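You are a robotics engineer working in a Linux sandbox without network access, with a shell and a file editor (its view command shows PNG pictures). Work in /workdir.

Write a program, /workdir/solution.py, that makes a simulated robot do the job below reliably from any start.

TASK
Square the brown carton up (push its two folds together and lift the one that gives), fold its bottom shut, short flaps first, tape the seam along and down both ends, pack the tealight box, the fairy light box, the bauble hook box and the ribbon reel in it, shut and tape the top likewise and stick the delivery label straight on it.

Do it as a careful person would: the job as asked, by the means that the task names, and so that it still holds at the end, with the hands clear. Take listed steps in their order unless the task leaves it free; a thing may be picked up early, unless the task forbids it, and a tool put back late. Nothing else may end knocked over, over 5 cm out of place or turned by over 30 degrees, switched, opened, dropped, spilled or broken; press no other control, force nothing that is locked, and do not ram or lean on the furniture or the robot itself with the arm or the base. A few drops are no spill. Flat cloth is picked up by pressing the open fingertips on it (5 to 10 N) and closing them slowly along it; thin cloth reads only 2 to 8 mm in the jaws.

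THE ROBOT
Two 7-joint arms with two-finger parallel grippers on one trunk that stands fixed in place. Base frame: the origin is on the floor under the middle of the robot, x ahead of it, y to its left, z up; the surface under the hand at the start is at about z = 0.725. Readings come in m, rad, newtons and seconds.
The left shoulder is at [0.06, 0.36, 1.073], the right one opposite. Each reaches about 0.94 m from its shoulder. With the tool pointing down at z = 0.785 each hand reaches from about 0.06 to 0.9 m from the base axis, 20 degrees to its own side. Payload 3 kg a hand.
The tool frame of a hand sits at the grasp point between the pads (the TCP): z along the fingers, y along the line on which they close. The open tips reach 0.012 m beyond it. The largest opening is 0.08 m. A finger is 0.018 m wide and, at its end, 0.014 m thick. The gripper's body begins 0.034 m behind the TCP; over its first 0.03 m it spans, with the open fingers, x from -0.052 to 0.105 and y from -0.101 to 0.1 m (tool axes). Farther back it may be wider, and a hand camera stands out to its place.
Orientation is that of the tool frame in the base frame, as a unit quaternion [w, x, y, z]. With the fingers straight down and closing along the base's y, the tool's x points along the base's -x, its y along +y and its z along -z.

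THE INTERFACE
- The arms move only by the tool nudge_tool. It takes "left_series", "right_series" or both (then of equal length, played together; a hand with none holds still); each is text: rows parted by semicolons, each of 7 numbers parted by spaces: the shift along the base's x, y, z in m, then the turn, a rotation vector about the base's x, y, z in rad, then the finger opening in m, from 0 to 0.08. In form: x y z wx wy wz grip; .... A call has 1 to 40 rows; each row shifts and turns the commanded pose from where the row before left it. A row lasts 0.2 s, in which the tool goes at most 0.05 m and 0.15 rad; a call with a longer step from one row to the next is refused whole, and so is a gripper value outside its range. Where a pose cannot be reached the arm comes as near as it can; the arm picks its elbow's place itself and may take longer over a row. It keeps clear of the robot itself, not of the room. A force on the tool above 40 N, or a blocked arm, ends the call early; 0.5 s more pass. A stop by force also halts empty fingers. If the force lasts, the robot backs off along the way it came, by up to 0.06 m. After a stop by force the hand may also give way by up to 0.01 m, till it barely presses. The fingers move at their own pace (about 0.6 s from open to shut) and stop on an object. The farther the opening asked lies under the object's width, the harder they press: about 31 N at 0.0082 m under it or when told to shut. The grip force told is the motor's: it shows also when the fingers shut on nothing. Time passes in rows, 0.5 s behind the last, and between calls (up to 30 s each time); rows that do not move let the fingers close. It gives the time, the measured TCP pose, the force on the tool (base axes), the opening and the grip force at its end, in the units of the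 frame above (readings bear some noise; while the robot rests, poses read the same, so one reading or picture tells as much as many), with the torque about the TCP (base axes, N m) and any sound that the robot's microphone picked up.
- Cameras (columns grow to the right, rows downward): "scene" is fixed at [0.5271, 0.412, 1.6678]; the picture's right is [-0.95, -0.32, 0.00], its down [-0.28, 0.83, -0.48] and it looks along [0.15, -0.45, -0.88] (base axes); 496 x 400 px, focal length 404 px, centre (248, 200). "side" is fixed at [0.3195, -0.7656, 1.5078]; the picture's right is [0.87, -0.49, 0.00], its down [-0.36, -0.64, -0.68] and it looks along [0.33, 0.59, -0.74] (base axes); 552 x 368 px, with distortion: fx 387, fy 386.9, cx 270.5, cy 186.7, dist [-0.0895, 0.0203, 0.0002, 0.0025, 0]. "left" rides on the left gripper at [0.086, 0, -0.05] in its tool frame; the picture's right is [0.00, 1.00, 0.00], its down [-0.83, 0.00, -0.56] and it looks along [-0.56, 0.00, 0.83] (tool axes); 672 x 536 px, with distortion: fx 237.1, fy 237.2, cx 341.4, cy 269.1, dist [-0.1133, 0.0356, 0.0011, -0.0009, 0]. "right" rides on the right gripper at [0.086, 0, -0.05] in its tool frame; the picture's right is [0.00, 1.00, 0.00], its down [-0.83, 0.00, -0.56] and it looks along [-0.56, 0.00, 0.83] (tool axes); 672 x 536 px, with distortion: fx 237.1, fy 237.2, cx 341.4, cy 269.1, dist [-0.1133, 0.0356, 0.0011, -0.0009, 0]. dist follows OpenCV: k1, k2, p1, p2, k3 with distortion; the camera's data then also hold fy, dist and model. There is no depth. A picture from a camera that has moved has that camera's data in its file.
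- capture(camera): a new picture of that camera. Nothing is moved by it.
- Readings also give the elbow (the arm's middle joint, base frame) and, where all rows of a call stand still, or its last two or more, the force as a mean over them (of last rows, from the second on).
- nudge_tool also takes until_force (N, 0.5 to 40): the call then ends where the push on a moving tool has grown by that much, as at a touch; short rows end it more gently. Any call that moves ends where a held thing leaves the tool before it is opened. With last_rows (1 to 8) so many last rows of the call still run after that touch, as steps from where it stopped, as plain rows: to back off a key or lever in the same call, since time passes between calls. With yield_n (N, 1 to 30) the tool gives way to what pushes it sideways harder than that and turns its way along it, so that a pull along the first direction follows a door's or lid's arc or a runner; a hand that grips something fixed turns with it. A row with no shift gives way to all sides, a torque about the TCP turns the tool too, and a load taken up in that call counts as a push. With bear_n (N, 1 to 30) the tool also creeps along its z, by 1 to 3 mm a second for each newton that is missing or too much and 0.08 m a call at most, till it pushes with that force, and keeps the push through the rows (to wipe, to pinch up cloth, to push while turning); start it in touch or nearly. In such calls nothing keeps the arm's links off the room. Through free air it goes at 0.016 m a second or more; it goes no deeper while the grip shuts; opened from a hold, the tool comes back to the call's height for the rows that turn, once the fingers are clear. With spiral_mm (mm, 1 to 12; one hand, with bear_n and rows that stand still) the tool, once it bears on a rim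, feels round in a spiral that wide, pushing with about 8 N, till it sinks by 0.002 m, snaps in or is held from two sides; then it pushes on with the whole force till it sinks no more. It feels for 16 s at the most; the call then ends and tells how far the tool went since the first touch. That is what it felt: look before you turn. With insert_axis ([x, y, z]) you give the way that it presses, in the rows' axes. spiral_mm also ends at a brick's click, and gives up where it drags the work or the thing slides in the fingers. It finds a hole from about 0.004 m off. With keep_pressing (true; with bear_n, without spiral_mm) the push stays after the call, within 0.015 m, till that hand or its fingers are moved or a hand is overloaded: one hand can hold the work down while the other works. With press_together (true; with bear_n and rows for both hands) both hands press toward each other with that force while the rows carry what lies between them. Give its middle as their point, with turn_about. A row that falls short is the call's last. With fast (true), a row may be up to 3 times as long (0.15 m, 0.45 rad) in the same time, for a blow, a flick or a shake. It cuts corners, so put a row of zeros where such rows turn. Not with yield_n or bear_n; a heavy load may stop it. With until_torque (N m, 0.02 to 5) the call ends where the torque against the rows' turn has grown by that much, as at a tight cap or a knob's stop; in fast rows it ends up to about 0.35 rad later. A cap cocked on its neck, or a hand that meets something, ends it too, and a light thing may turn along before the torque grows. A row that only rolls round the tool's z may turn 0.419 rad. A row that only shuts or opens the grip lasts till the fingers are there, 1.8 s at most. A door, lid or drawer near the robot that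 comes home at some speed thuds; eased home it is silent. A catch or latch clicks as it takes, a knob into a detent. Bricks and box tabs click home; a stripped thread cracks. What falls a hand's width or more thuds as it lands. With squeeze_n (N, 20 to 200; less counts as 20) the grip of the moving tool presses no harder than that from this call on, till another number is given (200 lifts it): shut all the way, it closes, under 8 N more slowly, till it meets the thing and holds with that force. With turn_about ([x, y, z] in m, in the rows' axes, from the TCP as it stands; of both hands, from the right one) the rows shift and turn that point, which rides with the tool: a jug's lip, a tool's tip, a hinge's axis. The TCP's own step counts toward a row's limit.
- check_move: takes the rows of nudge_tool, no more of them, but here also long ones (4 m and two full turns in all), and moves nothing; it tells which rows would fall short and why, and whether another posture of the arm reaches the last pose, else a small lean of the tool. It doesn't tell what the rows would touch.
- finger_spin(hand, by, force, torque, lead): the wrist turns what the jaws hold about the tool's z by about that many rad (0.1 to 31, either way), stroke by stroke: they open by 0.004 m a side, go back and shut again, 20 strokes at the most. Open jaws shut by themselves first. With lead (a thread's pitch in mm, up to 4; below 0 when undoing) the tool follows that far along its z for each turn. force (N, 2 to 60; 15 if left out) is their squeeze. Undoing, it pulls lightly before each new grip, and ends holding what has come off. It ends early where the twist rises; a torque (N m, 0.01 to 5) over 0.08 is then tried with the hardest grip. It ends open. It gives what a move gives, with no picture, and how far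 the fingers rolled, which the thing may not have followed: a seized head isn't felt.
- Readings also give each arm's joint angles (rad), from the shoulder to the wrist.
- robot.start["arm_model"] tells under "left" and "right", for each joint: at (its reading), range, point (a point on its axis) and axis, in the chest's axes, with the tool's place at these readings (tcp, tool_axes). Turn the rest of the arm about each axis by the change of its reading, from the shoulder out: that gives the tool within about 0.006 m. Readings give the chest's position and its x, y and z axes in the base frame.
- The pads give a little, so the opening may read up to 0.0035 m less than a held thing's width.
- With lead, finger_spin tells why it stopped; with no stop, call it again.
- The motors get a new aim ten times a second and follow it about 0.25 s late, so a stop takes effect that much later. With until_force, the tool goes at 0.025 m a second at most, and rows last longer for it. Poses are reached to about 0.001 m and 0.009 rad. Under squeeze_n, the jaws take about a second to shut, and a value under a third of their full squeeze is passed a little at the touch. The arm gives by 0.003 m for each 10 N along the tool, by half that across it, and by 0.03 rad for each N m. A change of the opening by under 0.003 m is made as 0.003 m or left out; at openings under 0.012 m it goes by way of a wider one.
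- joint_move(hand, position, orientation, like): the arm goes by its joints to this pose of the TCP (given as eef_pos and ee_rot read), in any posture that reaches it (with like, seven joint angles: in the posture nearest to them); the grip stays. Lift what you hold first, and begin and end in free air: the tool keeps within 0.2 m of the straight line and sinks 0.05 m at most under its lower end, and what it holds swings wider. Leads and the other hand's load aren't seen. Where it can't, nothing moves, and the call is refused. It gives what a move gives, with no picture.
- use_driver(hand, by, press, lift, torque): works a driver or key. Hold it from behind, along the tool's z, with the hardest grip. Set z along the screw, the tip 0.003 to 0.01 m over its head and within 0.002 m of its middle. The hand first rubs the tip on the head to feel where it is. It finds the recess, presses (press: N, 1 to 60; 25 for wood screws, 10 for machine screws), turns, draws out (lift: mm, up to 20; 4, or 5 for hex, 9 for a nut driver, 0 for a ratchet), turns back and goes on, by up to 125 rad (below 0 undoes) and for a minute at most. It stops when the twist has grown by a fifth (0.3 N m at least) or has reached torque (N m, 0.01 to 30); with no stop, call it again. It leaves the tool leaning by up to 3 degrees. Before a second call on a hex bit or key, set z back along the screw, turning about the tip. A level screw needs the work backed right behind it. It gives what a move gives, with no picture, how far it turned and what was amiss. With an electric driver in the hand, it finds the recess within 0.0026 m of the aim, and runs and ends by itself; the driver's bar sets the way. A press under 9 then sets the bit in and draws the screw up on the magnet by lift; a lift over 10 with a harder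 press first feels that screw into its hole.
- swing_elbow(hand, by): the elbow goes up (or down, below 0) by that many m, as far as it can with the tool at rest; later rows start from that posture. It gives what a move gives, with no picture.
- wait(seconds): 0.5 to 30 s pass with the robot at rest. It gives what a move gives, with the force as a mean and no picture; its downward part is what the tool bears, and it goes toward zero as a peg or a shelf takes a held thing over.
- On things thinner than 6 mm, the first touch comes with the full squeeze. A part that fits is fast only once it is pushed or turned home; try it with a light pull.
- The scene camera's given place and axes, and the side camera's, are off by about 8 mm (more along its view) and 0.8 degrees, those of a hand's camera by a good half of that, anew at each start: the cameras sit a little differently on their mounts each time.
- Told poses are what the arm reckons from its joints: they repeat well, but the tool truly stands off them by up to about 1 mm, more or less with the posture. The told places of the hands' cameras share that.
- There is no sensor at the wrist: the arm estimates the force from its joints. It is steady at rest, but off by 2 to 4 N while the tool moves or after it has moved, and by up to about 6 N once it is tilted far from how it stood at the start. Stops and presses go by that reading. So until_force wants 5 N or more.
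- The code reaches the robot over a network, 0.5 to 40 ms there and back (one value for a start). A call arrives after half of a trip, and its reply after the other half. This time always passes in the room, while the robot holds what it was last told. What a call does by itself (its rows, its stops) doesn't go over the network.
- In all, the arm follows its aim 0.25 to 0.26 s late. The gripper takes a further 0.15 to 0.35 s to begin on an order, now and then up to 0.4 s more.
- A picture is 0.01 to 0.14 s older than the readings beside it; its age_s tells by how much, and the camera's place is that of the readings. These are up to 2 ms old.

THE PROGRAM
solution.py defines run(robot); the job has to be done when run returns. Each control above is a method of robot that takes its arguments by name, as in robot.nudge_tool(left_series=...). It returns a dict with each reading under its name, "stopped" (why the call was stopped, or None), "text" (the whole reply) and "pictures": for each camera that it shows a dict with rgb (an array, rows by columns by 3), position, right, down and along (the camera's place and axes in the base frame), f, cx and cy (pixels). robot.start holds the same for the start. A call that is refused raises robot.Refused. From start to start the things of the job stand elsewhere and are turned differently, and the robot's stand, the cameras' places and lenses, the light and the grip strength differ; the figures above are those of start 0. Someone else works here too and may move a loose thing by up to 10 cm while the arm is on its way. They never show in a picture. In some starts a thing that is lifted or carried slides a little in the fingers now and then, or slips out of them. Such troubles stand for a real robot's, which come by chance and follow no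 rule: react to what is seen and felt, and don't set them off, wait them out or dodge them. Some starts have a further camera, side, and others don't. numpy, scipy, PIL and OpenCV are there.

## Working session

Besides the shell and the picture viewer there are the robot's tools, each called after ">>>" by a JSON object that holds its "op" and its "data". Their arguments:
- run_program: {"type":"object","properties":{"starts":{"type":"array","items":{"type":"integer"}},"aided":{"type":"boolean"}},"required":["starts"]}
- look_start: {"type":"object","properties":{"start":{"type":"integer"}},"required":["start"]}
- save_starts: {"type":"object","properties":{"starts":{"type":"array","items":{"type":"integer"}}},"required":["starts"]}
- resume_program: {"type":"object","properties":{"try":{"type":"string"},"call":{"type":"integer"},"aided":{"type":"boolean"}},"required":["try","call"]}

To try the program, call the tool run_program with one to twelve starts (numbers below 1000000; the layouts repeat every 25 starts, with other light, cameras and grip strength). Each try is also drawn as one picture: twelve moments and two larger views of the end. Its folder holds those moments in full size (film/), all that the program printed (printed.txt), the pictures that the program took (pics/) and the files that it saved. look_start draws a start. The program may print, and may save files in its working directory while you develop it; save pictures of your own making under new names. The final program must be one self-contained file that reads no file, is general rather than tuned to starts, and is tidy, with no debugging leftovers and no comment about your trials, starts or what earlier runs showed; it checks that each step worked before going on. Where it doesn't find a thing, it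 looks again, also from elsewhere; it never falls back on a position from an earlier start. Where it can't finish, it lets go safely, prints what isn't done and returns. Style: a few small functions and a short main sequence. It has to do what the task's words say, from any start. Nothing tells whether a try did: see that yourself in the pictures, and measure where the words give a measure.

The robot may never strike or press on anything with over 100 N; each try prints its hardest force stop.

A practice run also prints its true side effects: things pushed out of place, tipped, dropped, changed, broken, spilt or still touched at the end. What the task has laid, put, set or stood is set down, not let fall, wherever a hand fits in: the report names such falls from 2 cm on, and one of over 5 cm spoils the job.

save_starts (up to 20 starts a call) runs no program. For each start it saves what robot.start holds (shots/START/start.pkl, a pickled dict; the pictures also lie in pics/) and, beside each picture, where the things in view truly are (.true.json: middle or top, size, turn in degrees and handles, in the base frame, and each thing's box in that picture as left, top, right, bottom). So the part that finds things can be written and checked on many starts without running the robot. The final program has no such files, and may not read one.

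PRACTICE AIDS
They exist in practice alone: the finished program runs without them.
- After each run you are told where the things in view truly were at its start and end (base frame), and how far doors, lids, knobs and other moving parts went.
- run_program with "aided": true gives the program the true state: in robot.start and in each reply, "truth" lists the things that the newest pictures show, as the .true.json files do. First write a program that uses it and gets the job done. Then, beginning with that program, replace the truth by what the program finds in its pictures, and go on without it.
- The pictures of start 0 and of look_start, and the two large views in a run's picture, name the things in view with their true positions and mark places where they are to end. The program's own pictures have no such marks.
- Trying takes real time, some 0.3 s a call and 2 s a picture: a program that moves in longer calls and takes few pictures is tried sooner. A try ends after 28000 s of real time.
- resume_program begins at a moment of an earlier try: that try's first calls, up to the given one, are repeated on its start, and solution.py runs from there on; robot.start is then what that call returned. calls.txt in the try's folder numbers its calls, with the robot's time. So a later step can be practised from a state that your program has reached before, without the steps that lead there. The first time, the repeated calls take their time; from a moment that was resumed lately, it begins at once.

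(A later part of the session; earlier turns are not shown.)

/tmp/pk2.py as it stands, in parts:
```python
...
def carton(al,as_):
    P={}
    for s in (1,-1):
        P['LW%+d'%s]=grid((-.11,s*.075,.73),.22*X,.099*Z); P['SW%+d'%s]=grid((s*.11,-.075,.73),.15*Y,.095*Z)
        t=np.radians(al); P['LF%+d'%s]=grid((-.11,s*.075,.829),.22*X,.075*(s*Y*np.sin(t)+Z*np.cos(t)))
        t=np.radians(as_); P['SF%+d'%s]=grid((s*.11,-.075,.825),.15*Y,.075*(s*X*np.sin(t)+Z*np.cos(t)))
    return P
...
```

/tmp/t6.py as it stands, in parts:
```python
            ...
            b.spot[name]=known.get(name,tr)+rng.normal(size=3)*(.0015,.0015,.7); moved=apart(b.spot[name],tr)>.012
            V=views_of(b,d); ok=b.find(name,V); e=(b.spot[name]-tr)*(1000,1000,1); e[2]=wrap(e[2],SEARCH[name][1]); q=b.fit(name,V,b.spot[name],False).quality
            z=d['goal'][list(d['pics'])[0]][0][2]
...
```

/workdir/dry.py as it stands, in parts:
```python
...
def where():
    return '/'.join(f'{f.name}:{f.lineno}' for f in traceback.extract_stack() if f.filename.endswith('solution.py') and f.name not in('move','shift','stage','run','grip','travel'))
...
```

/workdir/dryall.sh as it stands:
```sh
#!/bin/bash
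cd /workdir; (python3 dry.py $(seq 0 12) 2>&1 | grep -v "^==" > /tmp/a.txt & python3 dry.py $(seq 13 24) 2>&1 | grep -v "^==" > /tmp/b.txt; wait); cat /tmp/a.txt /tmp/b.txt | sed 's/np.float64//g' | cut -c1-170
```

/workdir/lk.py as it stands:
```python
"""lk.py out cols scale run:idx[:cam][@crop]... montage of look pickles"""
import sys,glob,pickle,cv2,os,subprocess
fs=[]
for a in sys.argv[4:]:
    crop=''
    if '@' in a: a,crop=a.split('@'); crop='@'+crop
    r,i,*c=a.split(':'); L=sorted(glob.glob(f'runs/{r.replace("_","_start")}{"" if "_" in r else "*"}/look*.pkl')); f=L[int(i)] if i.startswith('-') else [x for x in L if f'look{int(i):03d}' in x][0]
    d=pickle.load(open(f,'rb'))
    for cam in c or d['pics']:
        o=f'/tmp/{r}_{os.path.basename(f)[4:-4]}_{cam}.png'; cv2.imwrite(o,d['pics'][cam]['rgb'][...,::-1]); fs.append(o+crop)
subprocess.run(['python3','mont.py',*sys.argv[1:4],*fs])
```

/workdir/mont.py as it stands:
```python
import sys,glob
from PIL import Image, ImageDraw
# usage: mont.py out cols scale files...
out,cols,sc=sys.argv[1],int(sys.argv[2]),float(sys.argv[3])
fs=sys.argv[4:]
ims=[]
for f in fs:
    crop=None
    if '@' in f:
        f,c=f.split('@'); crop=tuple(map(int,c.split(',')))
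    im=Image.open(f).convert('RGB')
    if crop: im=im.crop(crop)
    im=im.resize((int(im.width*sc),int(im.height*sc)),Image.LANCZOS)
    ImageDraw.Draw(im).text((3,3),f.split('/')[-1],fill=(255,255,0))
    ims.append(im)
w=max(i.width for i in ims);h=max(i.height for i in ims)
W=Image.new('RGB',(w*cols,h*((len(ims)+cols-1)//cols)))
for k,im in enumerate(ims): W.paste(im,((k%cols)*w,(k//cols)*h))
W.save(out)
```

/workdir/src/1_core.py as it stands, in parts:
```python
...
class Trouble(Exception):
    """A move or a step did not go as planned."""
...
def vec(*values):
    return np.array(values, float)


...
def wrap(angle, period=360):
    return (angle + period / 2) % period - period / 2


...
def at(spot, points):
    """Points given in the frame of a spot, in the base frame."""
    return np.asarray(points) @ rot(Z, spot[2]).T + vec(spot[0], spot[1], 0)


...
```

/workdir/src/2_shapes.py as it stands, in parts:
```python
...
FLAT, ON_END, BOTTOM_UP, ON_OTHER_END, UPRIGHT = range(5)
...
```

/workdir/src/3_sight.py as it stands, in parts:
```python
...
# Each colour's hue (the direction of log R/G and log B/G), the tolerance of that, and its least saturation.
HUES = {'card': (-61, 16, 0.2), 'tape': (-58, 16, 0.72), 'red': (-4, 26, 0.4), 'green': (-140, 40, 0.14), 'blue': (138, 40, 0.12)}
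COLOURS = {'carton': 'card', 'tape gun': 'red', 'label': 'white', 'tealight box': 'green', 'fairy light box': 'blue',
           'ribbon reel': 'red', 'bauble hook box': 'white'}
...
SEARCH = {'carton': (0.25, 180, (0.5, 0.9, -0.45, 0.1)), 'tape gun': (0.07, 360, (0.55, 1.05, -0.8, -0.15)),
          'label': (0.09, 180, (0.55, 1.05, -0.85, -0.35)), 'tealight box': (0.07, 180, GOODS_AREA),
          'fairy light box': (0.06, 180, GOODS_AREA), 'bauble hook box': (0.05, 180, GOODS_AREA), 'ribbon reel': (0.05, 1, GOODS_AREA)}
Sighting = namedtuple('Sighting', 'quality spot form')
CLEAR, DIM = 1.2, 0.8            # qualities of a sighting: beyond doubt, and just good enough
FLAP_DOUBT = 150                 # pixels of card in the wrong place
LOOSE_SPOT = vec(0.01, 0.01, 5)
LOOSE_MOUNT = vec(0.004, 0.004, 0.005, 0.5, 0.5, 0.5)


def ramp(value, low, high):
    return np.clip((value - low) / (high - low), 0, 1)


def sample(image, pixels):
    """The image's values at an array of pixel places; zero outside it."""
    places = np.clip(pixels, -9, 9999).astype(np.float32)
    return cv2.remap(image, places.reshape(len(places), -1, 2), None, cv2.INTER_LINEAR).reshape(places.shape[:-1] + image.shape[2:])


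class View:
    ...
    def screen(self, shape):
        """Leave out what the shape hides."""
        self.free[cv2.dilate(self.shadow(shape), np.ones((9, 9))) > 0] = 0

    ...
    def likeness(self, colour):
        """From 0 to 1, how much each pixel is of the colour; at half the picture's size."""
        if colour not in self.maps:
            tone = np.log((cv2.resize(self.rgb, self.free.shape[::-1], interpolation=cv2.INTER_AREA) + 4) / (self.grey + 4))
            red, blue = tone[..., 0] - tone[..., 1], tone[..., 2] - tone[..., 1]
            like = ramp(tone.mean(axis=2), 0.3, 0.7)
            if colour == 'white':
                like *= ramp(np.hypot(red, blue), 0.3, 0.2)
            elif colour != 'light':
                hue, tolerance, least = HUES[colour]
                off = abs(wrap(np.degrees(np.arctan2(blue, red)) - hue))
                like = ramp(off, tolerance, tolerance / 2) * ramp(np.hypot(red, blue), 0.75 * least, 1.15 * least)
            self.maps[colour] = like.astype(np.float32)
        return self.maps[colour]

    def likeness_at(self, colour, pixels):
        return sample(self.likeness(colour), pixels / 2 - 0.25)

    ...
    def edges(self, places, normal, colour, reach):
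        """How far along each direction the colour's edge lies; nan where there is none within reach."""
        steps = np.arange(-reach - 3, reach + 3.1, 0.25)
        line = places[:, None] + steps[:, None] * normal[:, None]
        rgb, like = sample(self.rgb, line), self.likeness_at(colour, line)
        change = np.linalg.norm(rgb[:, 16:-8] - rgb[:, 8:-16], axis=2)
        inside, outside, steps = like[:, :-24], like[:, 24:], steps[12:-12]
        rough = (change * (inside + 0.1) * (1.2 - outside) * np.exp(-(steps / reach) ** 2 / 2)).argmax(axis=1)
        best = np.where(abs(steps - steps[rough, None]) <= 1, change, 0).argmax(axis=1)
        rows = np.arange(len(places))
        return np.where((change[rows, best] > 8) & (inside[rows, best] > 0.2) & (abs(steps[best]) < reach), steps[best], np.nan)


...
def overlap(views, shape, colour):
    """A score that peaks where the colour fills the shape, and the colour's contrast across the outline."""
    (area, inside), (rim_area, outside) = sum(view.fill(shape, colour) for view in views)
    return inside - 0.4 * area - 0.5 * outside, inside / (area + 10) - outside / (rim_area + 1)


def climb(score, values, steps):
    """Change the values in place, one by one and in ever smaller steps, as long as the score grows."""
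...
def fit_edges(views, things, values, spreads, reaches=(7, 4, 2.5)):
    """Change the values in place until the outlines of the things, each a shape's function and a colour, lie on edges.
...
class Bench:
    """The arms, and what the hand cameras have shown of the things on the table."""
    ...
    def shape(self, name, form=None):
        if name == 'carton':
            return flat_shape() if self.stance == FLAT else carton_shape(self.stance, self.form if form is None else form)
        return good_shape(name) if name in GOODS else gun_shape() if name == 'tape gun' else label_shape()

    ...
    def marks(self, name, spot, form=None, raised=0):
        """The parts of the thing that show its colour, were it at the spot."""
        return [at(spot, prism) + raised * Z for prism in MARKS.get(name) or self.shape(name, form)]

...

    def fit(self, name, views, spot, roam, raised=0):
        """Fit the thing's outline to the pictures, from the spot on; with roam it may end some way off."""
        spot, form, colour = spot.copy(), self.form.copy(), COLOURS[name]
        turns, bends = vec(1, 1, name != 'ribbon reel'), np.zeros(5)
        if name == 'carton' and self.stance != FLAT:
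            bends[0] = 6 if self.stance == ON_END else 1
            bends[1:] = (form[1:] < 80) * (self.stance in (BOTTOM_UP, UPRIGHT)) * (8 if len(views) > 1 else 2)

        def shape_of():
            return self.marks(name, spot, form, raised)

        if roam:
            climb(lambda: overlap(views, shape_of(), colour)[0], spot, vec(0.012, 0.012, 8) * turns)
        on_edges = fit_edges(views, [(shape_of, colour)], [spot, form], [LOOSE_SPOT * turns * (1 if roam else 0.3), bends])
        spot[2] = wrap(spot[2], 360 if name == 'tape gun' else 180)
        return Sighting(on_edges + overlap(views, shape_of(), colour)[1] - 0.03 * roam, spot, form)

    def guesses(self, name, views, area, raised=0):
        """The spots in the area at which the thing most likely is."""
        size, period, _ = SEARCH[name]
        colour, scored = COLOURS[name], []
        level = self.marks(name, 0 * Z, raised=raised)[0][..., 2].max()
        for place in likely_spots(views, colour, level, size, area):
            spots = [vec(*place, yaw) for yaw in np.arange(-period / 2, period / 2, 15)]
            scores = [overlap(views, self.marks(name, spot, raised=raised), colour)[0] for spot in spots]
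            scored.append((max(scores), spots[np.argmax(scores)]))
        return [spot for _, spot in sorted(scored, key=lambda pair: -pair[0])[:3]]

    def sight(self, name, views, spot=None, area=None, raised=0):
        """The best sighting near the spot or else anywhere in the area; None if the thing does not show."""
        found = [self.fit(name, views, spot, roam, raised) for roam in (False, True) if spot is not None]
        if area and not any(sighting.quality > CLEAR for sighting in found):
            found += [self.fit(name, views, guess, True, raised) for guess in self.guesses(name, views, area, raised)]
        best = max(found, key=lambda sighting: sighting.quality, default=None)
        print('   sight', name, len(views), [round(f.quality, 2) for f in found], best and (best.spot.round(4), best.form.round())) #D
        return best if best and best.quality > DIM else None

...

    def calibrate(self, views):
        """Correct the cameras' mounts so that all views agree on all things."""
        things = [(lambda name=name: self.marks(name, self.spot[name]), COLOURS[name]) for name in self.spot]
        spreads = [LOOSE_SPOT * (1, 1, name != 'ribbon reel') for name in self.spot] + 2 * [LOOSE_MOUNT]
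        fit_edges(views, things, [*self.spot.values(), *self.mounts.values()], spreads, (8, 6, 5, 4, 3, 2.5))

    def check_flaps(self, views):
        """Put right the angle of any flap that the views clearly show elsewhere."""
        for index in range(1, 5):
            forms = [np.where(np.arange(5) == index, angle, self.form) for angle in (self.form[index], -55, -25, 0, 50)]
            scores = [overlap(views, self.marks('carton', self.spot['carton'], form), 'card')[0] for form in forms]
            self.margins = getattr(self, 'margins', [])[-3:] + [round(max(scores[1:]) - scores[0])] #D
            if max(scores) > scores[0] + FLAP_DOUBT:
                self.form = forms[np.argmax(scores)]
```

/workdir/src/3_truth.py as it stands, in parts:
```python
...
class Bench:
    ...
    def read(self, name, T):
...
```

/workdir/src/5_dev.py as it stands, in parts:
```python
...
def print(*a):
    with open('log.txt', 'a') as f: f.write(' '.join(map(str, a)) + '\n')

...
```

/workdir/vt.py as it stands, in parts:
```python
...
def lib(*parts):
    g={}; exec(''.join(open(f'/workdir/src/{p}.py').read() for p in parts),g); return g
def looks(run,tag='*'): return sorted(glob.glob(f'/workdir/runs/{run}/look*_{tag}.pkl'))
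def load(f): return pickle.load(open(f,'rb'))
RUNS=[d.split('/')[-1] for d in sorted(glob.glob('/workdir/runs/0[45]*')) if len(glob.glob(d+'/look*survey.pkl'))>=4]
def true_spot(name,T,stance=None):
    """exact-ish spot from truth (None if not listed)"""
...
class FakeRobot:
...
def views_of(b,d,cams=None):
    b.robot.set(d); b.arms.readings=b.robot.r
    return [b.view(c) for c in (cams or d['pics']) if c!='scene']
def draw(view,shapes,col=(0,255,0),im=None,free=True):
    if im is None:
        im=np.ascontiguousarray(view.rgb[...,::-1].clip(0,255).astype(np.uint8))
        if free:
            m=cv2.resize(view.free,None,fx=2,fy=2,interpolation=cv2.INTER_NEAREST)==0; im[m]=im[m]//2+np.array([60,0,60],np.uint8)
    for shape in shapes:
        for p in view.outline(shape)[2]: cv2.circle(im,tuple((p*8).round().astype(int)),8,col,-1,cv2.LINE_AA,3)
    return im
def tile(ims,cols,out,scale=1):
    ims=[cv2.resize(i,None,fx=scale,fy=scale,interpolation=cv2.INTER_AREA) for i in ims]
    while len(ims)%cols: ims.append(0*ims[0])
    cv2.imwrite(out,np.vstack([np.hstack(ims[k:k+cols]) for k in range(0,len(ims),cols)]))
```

View /tmp/m.png

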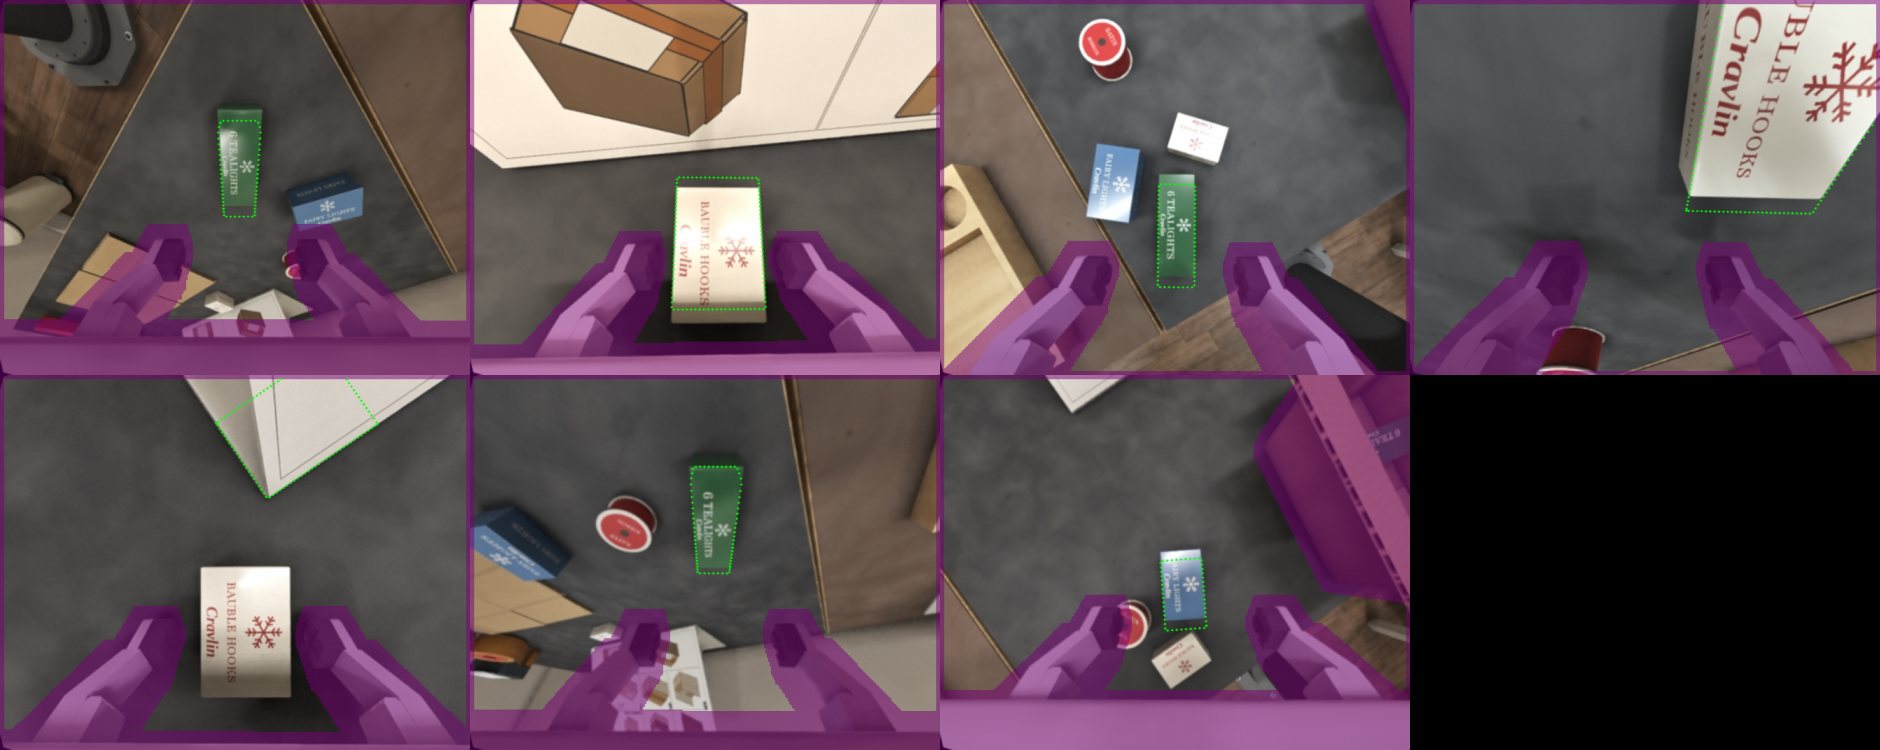

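```bash
cd /workdir && python3 - <<'P'
s=open('/workdir/src/3_sight.py').read()
s=s.replace("like *= ramp(np.hypot(red, blue), 0.3, 0.2)","like *= ramp(np.hypot(red, blue), 0.4, 0.27)")
s=s.replace("""        rgb, like = sample(self.rgb, line), self.likeness_at(colour, line)
""","""        rgb, like = sample(self.rgb, line), self.likeness_at(colour, line)
        if colour in GLOSSY:
            like = np.maximum(like, 0.5 * self.likeness_at('white', line))
""")
s=s.replace("COLOURS = {","GLOSSY = ('green', 'blue')       # these show white where they glare\nCOLOURS = {",1)
s=s.replace(" 'tape': (-58, 16, 0.72),","")
a=s.index("    def fit(self"); b=s.index("    def guesses(")
s=s[:a]+'''    def fit(self, name, views, spot, form, raised=0):
        """Fit the thing's outline to the edges in the pictures, from the spot and the form on."""
        spot, form, colour, bends = spot.copy(), form.copy(), COLOURS[name], np.zeros(5)
        if name == 'carton' and self.stance != FLAT:
            bends[0] = 6 if self.stance == ON_END else 1
            bends[1:] = (form[1:] < 80) * (self.stance in (BOTTOM_UP, UPRIGHT)) * (8 if len(views) > 1 else 2)
        things = [(lambda: self.marks(name, spot, form, raised), colour)]
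        on_edges = fit_edges(views, things, [spot, form], [0.4 * looseness(name), bends])
        spot[2] = wrap(spot[2], 360 if name == 'tape gun' else 180)
        return Sighting(on_edges + overlap(views, things[0][0](), colour)[1], spot, form)

    def roam(self, name, views, spot, form, raised=0):
        """Move the outline onto the nearest patch of the thing's colour and fit it there."""
        spot = spot.copy()
        climb(lambda: overlap(views, self.marks(name, spot, form, raised), COLOURS[name])[0], spot, 1.4 * looseness(name))
        starts = [vec(*at(spot, along * X)[:2], spot[2]) for along in (0, 0.007, -0.007, 0.014, -0.014)]
        return max((self.fit(name, views, start, form, raised) for start in starts), key=quality)

'''+s[b:]
a=s.index("    def sight(self"); b=s.index("    def calibrate(")
s=s[:a]+'''    def sight(self, name, views, spot, form, area=None, raised=0):
        """The best sighting at or near the spot, or else anywhere in the area."""
        best = Sighting(0, spot, form)
        if spot is not None:
            best = self.fit(name, views, spot, form, raised)
            best = max(best, self.roam(name, views, spot, form, raised), key=lambda other: other.quality + 0.04 * (other is best))
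        if area and best.quality < CLEAR:
            best = max([best] + [self.roam(name, views, guess, form, raised) for guess in self.guesses(name, views, area, raised)], key=quality)
        print('   sight', name, len(views), round(best.quality, 2), best.spot is None or best.spot.round(4), best.form.round() if name == 'carton' else '') #D
        return best

    def seen_form(self, views, spot, form):
        """The carton's form, with any flap put right that the views clearly show at another angle."""
        for index in range(1, 5):
            forms = [np.where(np.arange(5) == index, angle, form) for angle in (form[index], -55, -25, 0, 50)]
            scores = [overlap(views, self.marks('carton', spot, other), 'card')[0] for other in forms]
            if max(scores) > scores[0] + FLAP_DOUBT:
                form = forms[np.argmax(scores)]
        return form

    def find(self, name, views, area=None):
        """Take the thing's spot from the views; returns whether they show it."""
        if name != 'carton' and self.stance != FLAT:
            for view in views:
                view.screen(self.marks('carton', self.spot['carton']))
        best = self.sight(name, views, self.spot.get(name), self.form, area)
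        if name == 'carton' and self.stance in (BOTTOM_UP, UPRIGHT) and len(views) > 1:
            spot = best.spot if best.quality > CLEAR else self.spot[name]
            form = self.seen_form(views, spot, best.form)
            if form is not best.form:
                best = max(best, self.sight(name, views, spot, form), key=quality)
        if best.quality > DIM:
            self.spot[name], self.form = best.spot, best.form
        return best.quality > DIM

    def look(self, name, *hands):
        """Find the thing again with these hands' cameras; returns its spot."""
        if not self.find(name, [self.view(hand) for hand in hands]):
            raise Trouble(f'the {name} is not where it was')
        return self.spot[name]

'''+s[b:]
s=s[:s.index("    def check_flaps")]+"\n"
s=s.replace("spreads = [LOOSE_SPOT * (1, 1, name != 'ribbon reel') for name in self.spot] + 2 * [LOOSE_MOUNT]","spreads = [*map(looseness, self.spot), LOOSE_MOUNT, LOOSE_MOUNT]")
s=s.replace("LOOSE_SPOT = vec(0.01, 0.01, 5)\n","")
s=s.replace("def ramp(",'''def quality(sighting):
    return sighting.quality


def looseness(name):
    """How far a rough spot of the thing may be off; the round reel has no yaw to fit."""
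    return vec(0.01, 0.01, 0 if name == 'ribbon reel' else 5)


def ramp(''',1)
open('/workdir/src/3_sight.py','w').write(s)
P
sed -i 's/q=b.fit(name,V,b.spot\[name\],False).quality/q=b.fit(name,V,b.spot[name],b.form).quality/' /tmp/t6.py; python3 /tmp/t6.py
```

```text
050_start10 look007_tealight_box.pkl moved False [ -56.  -175.6   -0.5] 0.0 0.88
050_start10 look011_bauble_hook_box.pkl  True [ 8.7 -0.7 -0.3] 1.54 0.75
050_start10 look012_bauble_hook_box.pkl moved True [ 344.5 -254.2   -0.2] 0.9 0.87
050_start10 look055_ribbon_reel.pkl moved False [-71.5  13.2   0.4] 0.0 0.75
050_start17 look040_fairy_light_box.pkl moved False [145.1  -3.1   0.4] 0.0 0.88
050_start17 look042_fairy_light_box.pkl  True [-5.8  4.3 -1.7] 1.02 0.77
050_start17 look048_bauble_hook_box.pkl moved False [197.9 -79.2  15.7] 0.0 0.87
050_start19 look009_fairy_light_box.pkl moved False [ 152.5 -269.6  -10.8] 0.0 0.88
050_start19 look039_tealight_box.pkl moved False [  45.5 -204.5   -1.3] 0.0 0.87
050_start19 look051_bauble_hook_box.pkl moved False [92.2 28.6  3.3] 0.0 0.75
050_start2 look045_bauble_hook_box.pkl moved False [166.1 -69.4   0.5] 0.0 0.87
050_start21 look007_bauble_hook_box.pkl moved False [  93.8 -279.2    1.1] 0.0 0.87
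050_start21 look010_fairy_light_box.pkl moved False [  43.9 -193.5    0.6] 0.0 0.88
050_start22 look009_bauble_hook_box.pkl moved False [ 180.  -169.9   -0.8] 0.0 0.87
050_start22 look043_fairy_light_box.pkl moved False [ 100.6 -146.4   -9.3] 0.0 0.88
050_start22 look056_ribbon_reel.pkl moved False [   1.4 -199.3    0.5] 0.0 0.87
050_start4 look007_tealight_box.pkl moved False [  87.3 -170.7   20.7] 0.03 0.87
050_start4 look037_tealight_box.pkl moved True [ 1.   0.5 -0. ] 1.38 0.76
050_start6 look009_tealight_box.pkl moved False [  88.2 -244.7   -0.1] 0.0 0.87
050_start6 look012_bauble_hook_box.pkl moved False [ 285.7 -294.5    0.4] 0.0 0.87
050_start6 look046_fairy_light_box.pkl moved False [-50.2 -48.9  11.8] -0.05 0.88
050_start8 look047_bauble_hook_box.pkl moved False [146.2 -57.9  -0.3] -0.02 0.87
('bauble hook box', False) 17 mean [-0.1  0.1 -0.1  1.8] std [0.7 0.6 0.4 0. ] minq 1.75
('bauble hook box', True) 16 mean [ 0.3 -0.   0.   1.2] std [2.5 0.8 0.4 0.2] minq 0.88
('fairy light box', False) 14 mean [-0.3  0.3 -0.1  1.7] std [0.7 0.7 0.2 0.1] minq 1.49
('fairy light box', True) 14 mean [-0.3  0.5 -0.4  1.5] std [2.  1.5 1.1 0.3] minq 0.88
('label', False) 6 mean [-0.   0.3  0.   1.8] std [0.5 0.5 0.3 0.1] minq 1.67
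('ribbon reel', False) 9 mean [-0.7 -0.4  0.1  1.7] std [0.7 0.7 0.3 0. ] minq 1.67
('ribbon reel', True) 8 mean [-0.7 -0.8  0.   1.7] std [1.  0.8 0.3 0.2] minq 1.3
('tape gun', False) 33 mean [ 0.  -0.4  0.   1.8] std [0.8 0.6 0.3 0. ] minq 1.7
('tealight box', False) 15 mean [ 0.1  0.  -0.2  1.7] std [0.9 0.6 0.3 0.2] minq 1.18
('tealight box', True) 14 mean [ 0.2 -0.2 -0.2  1.5] std [1.1 0.9 0.3 0.2] minq 1.16
```

```bash
cd /workdir && cat > /tmp/t7.py <<'E'
import sys; sys.path.insert(0,'/workdir')
from vt import *
g=lib('1_core','2_shapes','3_sight'); globals().update({k:v for k,v in g.items() if k[0]!='_'}); g['print']=lambda *a:None
print(list(COLOURS))
for run in sys.argv[1:] or RUNS:
    ds=[load(f) for f in looks(run,'survey')[:4]]; b=Bench(FakeRobot(ds[0])); T={}
    V=[]; t0=time.time()
    for d in ds: V+=views_of(b,d); T.update(d['truth'])
    pre=[]
    for name in COLOURS:
        s=b.sight(name,V,None,b.form,SEARCH[name][2]); b.spot[name]=s.spot; pre.append(s.quality)
    b.calibrate(V); t1=time.time()-t0
    post=[b.sight(n,V,b.spot[n],b.form).quality for n in COLOURS]
    err=max(np.abs(b.spot[n]-true_spot(n,T))[:2].max() for n in COLOURS)
    neg=[]
    for n in COLOURS:
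        if n=='carton': continue
        fr=[v.free.copy() for v in V]
        for v in V: v.screen([at(b.spot[n],p) for p in b.shape(n)])
        s=b.sight(n,V,None,b.form,SEARCH[n][2]); neg.append((s.quality,overlap(V,b.marks(n,s.spot),COLOURS[n])[1] if s.quality else 0))
        for v,f in zip(V,fr): v.free=f
    print(run[4:],f'{t1:.0f}s {err*1000:.0f}mm pre',np.round(pre,2),'post',np.round(post,2),'neg',' '.join(f'{a:.2f}/{c:.2f}' for a,c in neg))
E
python3 /tmp/t7.py
```

```text
['carton', 'tape gun', 'label', 'tealight box', 'fairy light box', 'ribbon reel', 'bauble hook box']
start10 3s 1mm pre [1.34 1.45 1.5  1.22 1.23 0.98 1.05] post [1.58 1.8  1.69 1.68 1.79 1.5  1.62] neg 0.00/0.00 0.42/0.25 0.00/0.00 0.00/0.00 0.00/0.00 0.65/0.37
start12 3s 2mm pre [1.46 1.62 1.58 1.42 1.24 1.32 1.36] post [1.58 1.75 1.84 1.76 1.79 1.48 1.81] neg 0.00/0.00 0.07/0.04 0.00/0.00 0.00/0.00 0.65/0.33 0.67/0.49
start13 3s 2mm pre [1.04 1.1  0.94 1.17 1.25 1.03 1.2 ] post [1.51 1.78 1.74 1.82 1.76 1.48 1.82] neg 0.00/0.00 0.00/0.00 0.00/0.00 0.00/0.00 0.63/0.37 0.75/0.45
start17 2s 3mm pre [1.34 1.44 1.58 1.39 1.33 1.31 1.07] post [1.53 1.76 1.71 1.69 1.78 1.43 1.8 ] neg 0.00/0.00 0.00/0.00 0.00/0.00 0.00/0.00 0.63/0.30 0.75/0.42
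start19 3s 2mm pre [1.36 1.43 1.55 1.34 1.68 1.46 1.28] post [1.63 1.78 1.71 1.67 1.79 1.39 1.85] neg 0.00/0.00 0.53/0.28 0.00/0.00 0.00/0.00 0.00/0.00 0.81/0.47
start2 3s 2mm pre [1.38 1.49 1.4  1.2  1.24 1.11 1.25] post [1.61 1.77 1.75 1.77 1.76 1.55 1.83] neg 0.00/0.00 0.38/0.18 0.00/0.00 0.00/0.00 0.00/0.00 0.89/0.49
start21 2s 2mm pre [1.24 1.26 1.48 1.05 1.1  0.99 0.81] post [1.56 1.79 1.61 1.68 1.74 1.53 1.85] neg 0.00/0.00 0.33/0.12 0.00/0.00 0.00/0.00 0.00/0.00 0.63/0.35
start22 3s 1mm pre [1.3  1.13 1.2  1.23 1.29 1.43 1.18] post [1.59 1.77 1.65 1.7  1.72 1.61 1.81] neg 0.00/0.00 0.51/0.28 0.00/0.00 0.00/0.00 0.00/0.00 0.74/0.42
start23 2s 3mm pre [1.17 1.14 1.17 1.31 1.39 1.08 1.15] post [1.56 1.77 1.82 1.77 1.77 1.49 1.89] neg 0.00/0.00 0.00/0.00 0.00/0.00 0.00/0.00 0.64/0.35 0.91/0.43
start4 3s 3mm pre [1.28 1.23 1.54 1.23 1.23 1.24 1.1 ] post [1.54 1.78 1.67 1.73 1.6  1.46 1.84] neg 0.00/0.00 0.45/0.26 0.00/0.00 0.00/0.00 0.00/0.00 0.76/0.36
start6 3s 4mm pre [1.21 0.93 1.2  1.15 1.17 1.12 0.93] post [1.59 1.76 1.66 1.84 1.77 1.61 1.76] neg 0.00/0.00 0.20/0.04 0.00/0.00 0.00/0.00 0.00/0.00 0.77/0.49
start8 3s 2mm pre [1.06 0.91 1.09 1.11 1.14 1.03 1.09] post [1.55 1.76 1.72 1.54 1.74 1.44 1.85] neg 0.00/0.00 0.28/0.15 0.00/0.00 0.00/0.00 0.63/0.35 0.65/0.38
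```

```bash
cd /workdir && sed -n '/== 12/,/== 17/p' runs/050_start6/log.txt | cut -c1-170; python3 lk.py /tmp/m.png 4 0.9 050_6:43:scene 050_6:44:scene 050_6:45:scene 050_6:46:scene; cat dry.py dryall.sh | head -70
```

```text
== 12 ready  call 242 t=444.5
   carton 3 [ 0.642 -0.136  0.777] -10.0 theta 88.4 tilt 90 bb=90 bt=-55 fb=90 ft=-56 lt=-48 rt=-47
== 13 pack ['tealight box'] call 247 t=453.0
   picked tealight box 0.0412 0.042
   carton 3 [ 0.642 -0.136  0.777] -10.0 theta 88.4 tilt 90 bb=90 bt=-55 ft=-56 lt=-48 rb=90 rt=-47
   in [ 0.5  1.4 -1.1] {'centre': [0.673, -0.142, 0.767]} [0.73, 0.804]
   packed (array([ 0.032, -0.005,  0.75 ]), 75.0, 7, [0.728, 0.771]) 
== 14 pack ['fairy light box'] call 268 t=473.7
   bring fairy light box right [-21. -28.   0. 144.] [  0.68   0.12 159.  ]
   picked fairy light box 0.0503 0.05
   now at [  0.68   0.12 148.  ]
   picked fairy light box 0.0488 0.05
   carton 3 [ 0.65  -0.153  0.777] -9.0 theta 88.4 tilt 90 bb=90 bt=-54 ft=-64 lb=90 lt=-48 rt=-46
   carton 3 [ 0.65  -0.153  0.777] -9.0 theta 88.4 tilt 90 bb=90 bt=-54 ft=-64 lb=90 lt=-48 rt=-46
   in [-0.6 -0.7  2.7] {'centre': [0.621, -0.149, 0.766]} [0.728, 0.804]
   packed (array([-0.027, -0.003,  0.752]), 86.0, 7, [0.728, 0.775]) 
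== 15 pack ['bauble hook box'] call 311 t=532.4
   picked bauble hook box 0.0437 0.045
   carton 3 [ 0.654  -0.1535  0.777 ] -9.0 theta 88.4 tilt 90 bb=90 bt=-54 fb=90 ft=-64 lt=-48 rt=-46
   in [ 0.6  0.7 -0.1] {'centre': [0.663, -0.12, 0.786]} [0.773, 0.798]
   packed (array([0.005, 0.034, 0.781]), 81.0, 4, [0.767, 0.795]) 
== 16 pack ['ribbon reel'] call 332 t=549.6
   picked ribbon reel 0.0553 0.056
   carton 3 [ 0.654  -0.1535  0.777 ] -9.0 theta 88.4 tilt 90 bb=90 bt=-54 ft=-64 lt=-48 rb=90 rt=-46
   in [0.2 0.2 0.2] {'centre': [0.65, -0.191, 0.787]} [0.771, 0.802]
   packed (array([ 0.003, -0.038,  0.784]), 81.0, 4, [0.767, 0.801]) 
== 17 shut_flaps [-58] call 353 t=577.5
"""dry.py start... : plays solution.py kinematically with the true start layout"""
import sys, json, glob, pickle, os, numpy as np, importlib.util, traceback
from kin import *
sp=importlib.util.spec_from_file_location('sol','/workdir/solution.py'); m=importlib.util.module_from_spec(sp); sp.loader.exec_module(m)
def segd(a,b,c,d):
    t=np.linspace(0,1,7)[:,None]; P=a+t*(b-a); Q=c+t*(d-c)
    return np.linalg.norm(P[:,None]-Q[None],axis=2).min()
HP=None
def hand_pts():
    global HP
    if HP is None: HP=m.cloud([m.block(*zip(lo,hi)) for lo,hi in m.HAND],0.02)
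    return HP
def where():
    return '/'.join(f'{f.name}:{f.lineno}' for f in traceback.extract_stack() if f.filename.endswith('solution.py') and f.name not in('move','shift','stage','run','grip','travel'))
class Fake:
    Refused=Exception
    def __init__(s,n):
        S=pickle.load(open(f'/workdir/shots/{n}/start.pkl','rb'))
        s.q={h:np.array(S[h+'_joint angles']) for h in ARM}; s.cmd={h:ARM[h].fk(s.q[h]) for h in ARM}; s.g={h:0.08 for h in ARM}; s.n=0; s.t=0; s.start=s.read(); s.bench=None; s.width=None
    def read(s,text=''):
        o={'stopped':None,'text':text,'truth':[], 'time':round(s.t)}
        for h in ARM:
            p,R=s.cmd[h]; x,y,z,w=Rot.from_matrix(R).as_quat()
            o.update({h+'_eef_pos':list(p),h+'_ee_rot':[w,x,y,z],h+'_ft_force':[0,8*m.SIDE[h],0],h+'_moment':[0,0,0],h+'_width':s.g[h],h+'_finger_force':0,h+'_joint angles':list(s.q[h])})
        return o
    def rows(s,k): return {h:[np.array(r.split(),float) for r in k[h+'_series'].split(';')] for h in ARM if h+'_series' in k}
    def nudge_tool(s,**k):
        s.n+=1; rows=s.rows(k); worst={}; near=(9,); low=(9,); hit=(9,)
        n=len(next(iter(rows.values()))); s.t+=n*.2+.5
        assert n<=40
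        b=s.bench; others={nm:m.at(sp,m.cloud(b.shape(nm),0.02)) for nm,sp in b.spot.items() if nm!='carton'} if b else {}
        for i in range(n):
            for h in rows:
                v=rows[h][i]; assert np.linalg.norm(v[:3])<=.05 and np.linalg.norm(v[3:6])<=.15,(v,where())
                p,R=s.cmd[h]; p=p+v[:3]*(0.4 if 'until_force' in k else 1); R=Rot.from_rotvec(v[3:6]).as_matrix()@R; s.cmd[h]=(p,R); s.g[h]=v[6]
                s.q[h],e=ARM[h].ik(p,R,s.q[h])
                if e>worst.get(h,(0.001,))[0]: worst[h]=(e,p.round(3),s.q[h].round(2))
            if i%3==0 or i==n-1:
                J={h:ARM[h].fk(s.q[h],True)[2] for h in ARM}
                W={h:hand_pts()@s.cmd[h][1].T+s.cmd[h][0] for h in ARM}
                d=m.gap((W['left']-s.cmd['right'][0])@s.cmd['right'][1],m.HAND)
                L={h:[J[h][3],J[h][5],J[h][6],s.cmd[h][0]-0.13*s.cmd[h][1][:,2]] for h in ARM}
                d2=min(segd(a,b_,c,e_) for a,b_ in zip(L['left'],L['left'][1:]) for c,e_ in zip(L['right'],L['right'][1:]))-0.13
                near=min(near,(round(min(d,d2),3),round(d,3),round(d2,3)))
                for h in rows:
                    low=min(low,(round(W[h][:,2].min()-.725,3),h))
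                    for nm,P in others.items(): hit=min(hit,(round(m.gap((P-s.cmd[h][0])@s.cmd[h][1],m.HAND),3),h,nm))
        for h,w in worst.items(): print(f'!! {where()} {h} short {w[0]:.3f} at',*w[1:])
        if near[0]<0.03: print('!! arms near',near,where())
        if low[0]<0.012: print('!! low',low,where())
        if hit[0]<0.008: print('!! hit',hit,where())
        return s.read()
    def check_move(s,**k):
        for h,rows in s.rows(k).items():
            p,R=s.cmd[h]; way=[]
            for v in rows: p=p+v[:3]; R=Rot.from_rotvec(v[3:6]).as_matrix()@R; way.append((p,R))
            q,w=follow(h,way,s.q[h].copy(),False)
            if w>0.001: return {'text':'short'}
        return {'text':'every row is in reach'}
    def joint_move(s,hand,position,orientation,like):
        s.cmd[hand]=(np.array(position),Rot.from_quat(orientation[1:]+orientation[:1]).as_matrix()); s.q[hand],e=ARM[hand].ik(*s.cmd[hand],np.array(like,float)); return s.read()
    def wait(s,seconds): s.t+=seconds; return s.read()
def layout(n):
    T={}
    for f in glob.glob(f'/workdir/shots/{n}/pics/*.true.json'):
        for t in json.load(open(f))['things']: T[t['name']]=t
    return T
GUNS={1:{'centre':[.758,-.41],'yaw':9},7:{'centre':[.769,-.429],'yaw':-4},18:{'centre':[.725,-.483],'yaw':5}}
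os.makedirs('/tmp/fk',exist_ok=True); os.chdir('/tmp/fk')
def go(n,quiet):
```

View /tmp/m.png

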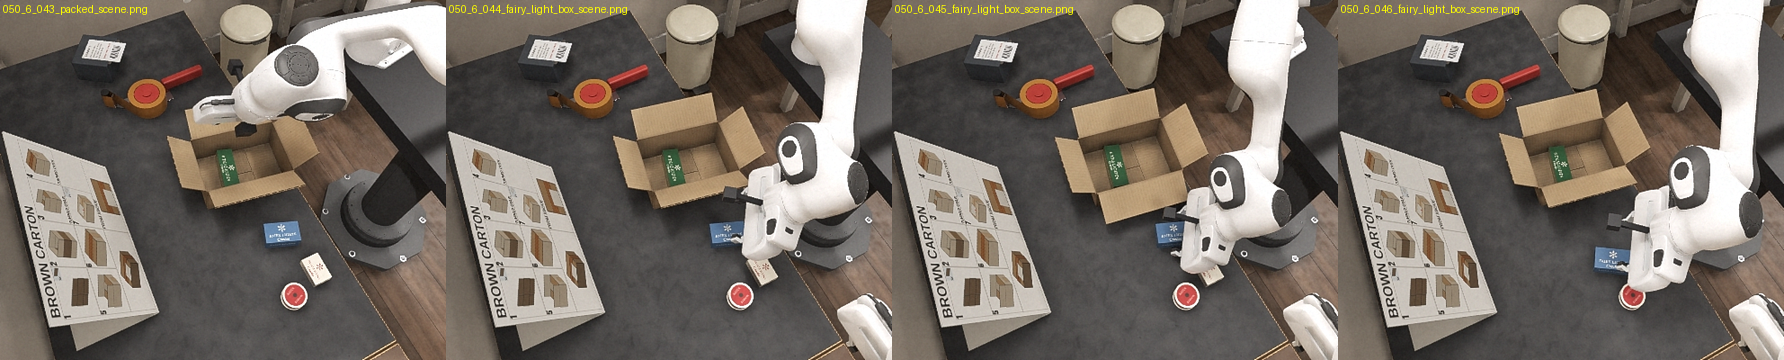

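```bash
cd /workdir && python3 - <<'P'
s=open('/workdir/src/3_sight.py').read()
s=s.replace("CLEAR, DIM = 1.2, 0.8            # qualities of a sighting: beyond doubt, and just good enough","CLEAR = 1.3                      # the quality of a sighting that is beyond doubt")
s=s.replace("""        if best.quality > DIM:
            self.spot[name], self.form = best.spot, best.form
        return best.quality > DIM""","""        found = best.quality > (1.05 if COLOURS[name] == 'white' else 0.85)
        if found:
            self.spot[name], self.form = best.spot, best.form
        return found""")
s=s.replace("(form[index], -55, -25, 0, 50)","(form[index], -55, -25, 0, 50, 90)")
a=s.index("    def calibrate(")
s=s[:a]+'''    def calibrate(self, views):
        """Correct the cameras' mounts so that all views agree on the things that are easy to tell."""
        found = {name: self.sight(name, views, None, self.form, SEARCH[name][2]) for name in COLOURS if name != 'bauble hook box'}
        spots = {name: sighting.spot for name, sighting in found.items() if sighting.quality > 0.75}
        things = [(lambda name=name: self.marks(name, spots[name]), COLOURS[name]) for name in spots]
        fit_edges(views, things, [*spots.values(), *self.mounts.values()], [*map(looseness, spots), LOOSE_MOUNT, LOOSE_MOUNT],
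                  reaches=(8, 6, 5, 4, 3, 2.5))


'''
open('/workdir/src/3_sight.py','w').write(s)
P
cat > /tmp/t8.py <<'E'
import sys; sys.path.insert(0,'/workdir')
from vt import *
g=lib('1_core','2_shapes','3_sight'); globals().update({k:v for k,v in g.items() if k[0]!='_'}); g['print']=lambda *a:None
order=['tealight box','fairy light box','bauble hook box','ribbon reel']; ims=[]
for run in RUNS:
  k=0; b=None
  for f in looks(run):
    d=load(f); T=d['truth']; c=true_spot('carton',T,d['stance']); carton=carton if c is None else c
    if d['tag']!='packed': continue
    if b is None: b=Bench(FakeRobot(d)); b.mounts,b.grey,_=load(f'/tmp/cal_{run}.pkl'); b.stance=UPRIGHT
    V=views_of(b,d); out=[]; area=(carton[0]-.1,carton[0]+.1,carton[1]-.07,carton[1]+.07); sh=[]
    for n in order[k:k+2]:
        ss=[b.sight(n,V,None,b.form,area,r) for r in (.007,.043)]; i=int(np.argmax([s.quality for s in ss])); s=ss[i]
        out.append(f'{n[:5]} {ss[0].quality:.2f} {ss[1].quality:.2f}')
        if n==order[k] and s.spot is not None: out.append(str(((s.spot-true_spot(n,T))*(1000,1000,0))[:2].round())); sh.append(b.marks(n,s.spot,raised=(.007,.043)[i]))
    print(run,*out); k+=1
    if run in('050_start6','050_start17'): ims.append(draw(V[0],sh))
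tile(ims,4,'/tmp/m.png',.7)
E
python3 /tmp/t8.py
```

```text
050_start10 teali 1.61 0.97 [-3. -1.] fairy 0.00 0.00
050_start10 fairy 1.60 1.06 [ 1. -1.] baubl 0.78 0.57
050_start10 baubl 1.13 1.70 [-0.  1.] ribbo 0.00 0.00
050_start17 teali 1.54 1.08 [-1.  1.] fairy 0.00 0.00
050_start17 fairy 1.68 1.05 [ 0. -2.] baubl 0.75 0.80
050_start17 baubl 1.09 1.53 [ 0. -1.] ribbo 0.00 0.00
050_start17 ribbo 1.15 1.61 [ 1. -0.]
050_start19 teali 1.63 0.96 [-4. -1.] fairy 0.00 0.00
050_start19 fairy 1.65 0.79 [-0. -1.] baubl 0.63 0.66
050_start19 baubl 1.12 1.80 [-0. -1.] ribbo 0.00 0.00
050_start19 ribbo 1.19 1.68 [-1. -0.]
050_start2 teali 1.56 1.00 [-1.  3.] fairy 0.00 0.00
050_start2 fairy 1.55 0.87 [ 2. -1.] baubl 1.00 0.83
050_start2 baubl 1.12 1.78 [-0.  1.] ribbo 0.00 0.00
050_start2 ribbo 1.11 1.65 [1. 0.]
050_start21 teali 1.64 1.03 [-2.  3.] fairy 0.00 0.00
050_start21 fairy 1.49 1.00 [ 2. -1.] baubl 0.98 0.94
050_start21 baubl 1.09 1.78 [1. 1.] ribbo 0.00 0.00
050_start21 ribbo 1.22 1.67 [0. 1.]
050_start22 teali 1.64 1.05 [-2. -1.] fairy 0.00 0.00
050_start22 fairy 1.57 0.97 [ 1. -2.] baubl 0.86 0.77
050_start22 baubl 1.04 1.76 [1. 0.] ribbo 0.00 0.00
050_start22 ribbo 1.14 1.66 [0. 0.]
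050_start4 teali 1.66 0.94 [-2.  0.] fairy 0.00 0.00
050_start6 teali 1.64 1.12 [-1.  4.] fairy 0.00 0.00
050_start6 fairy 1.46 0.93 [1. 0.] baubl 0.62 0.68
050_start6 baubl 1.07 1.78 [1. 1.] ribbo 0.00 0.00
050_start6 ribbo 1.10 1.66 [1. 1.]
050_start8 teali 1.64 1.02 [-2. -0.] fairy 0.00 0.00
050_start8 fairy 1.63 1.04 [ 2. -1.] baubl 0.57 0.50
050_start8 baubl 0.89 1.78 [ 1. -1.] ribbo 0.00 0.00
050_start8 ribbo 1.16 1.66 [ 2. -0.]
```

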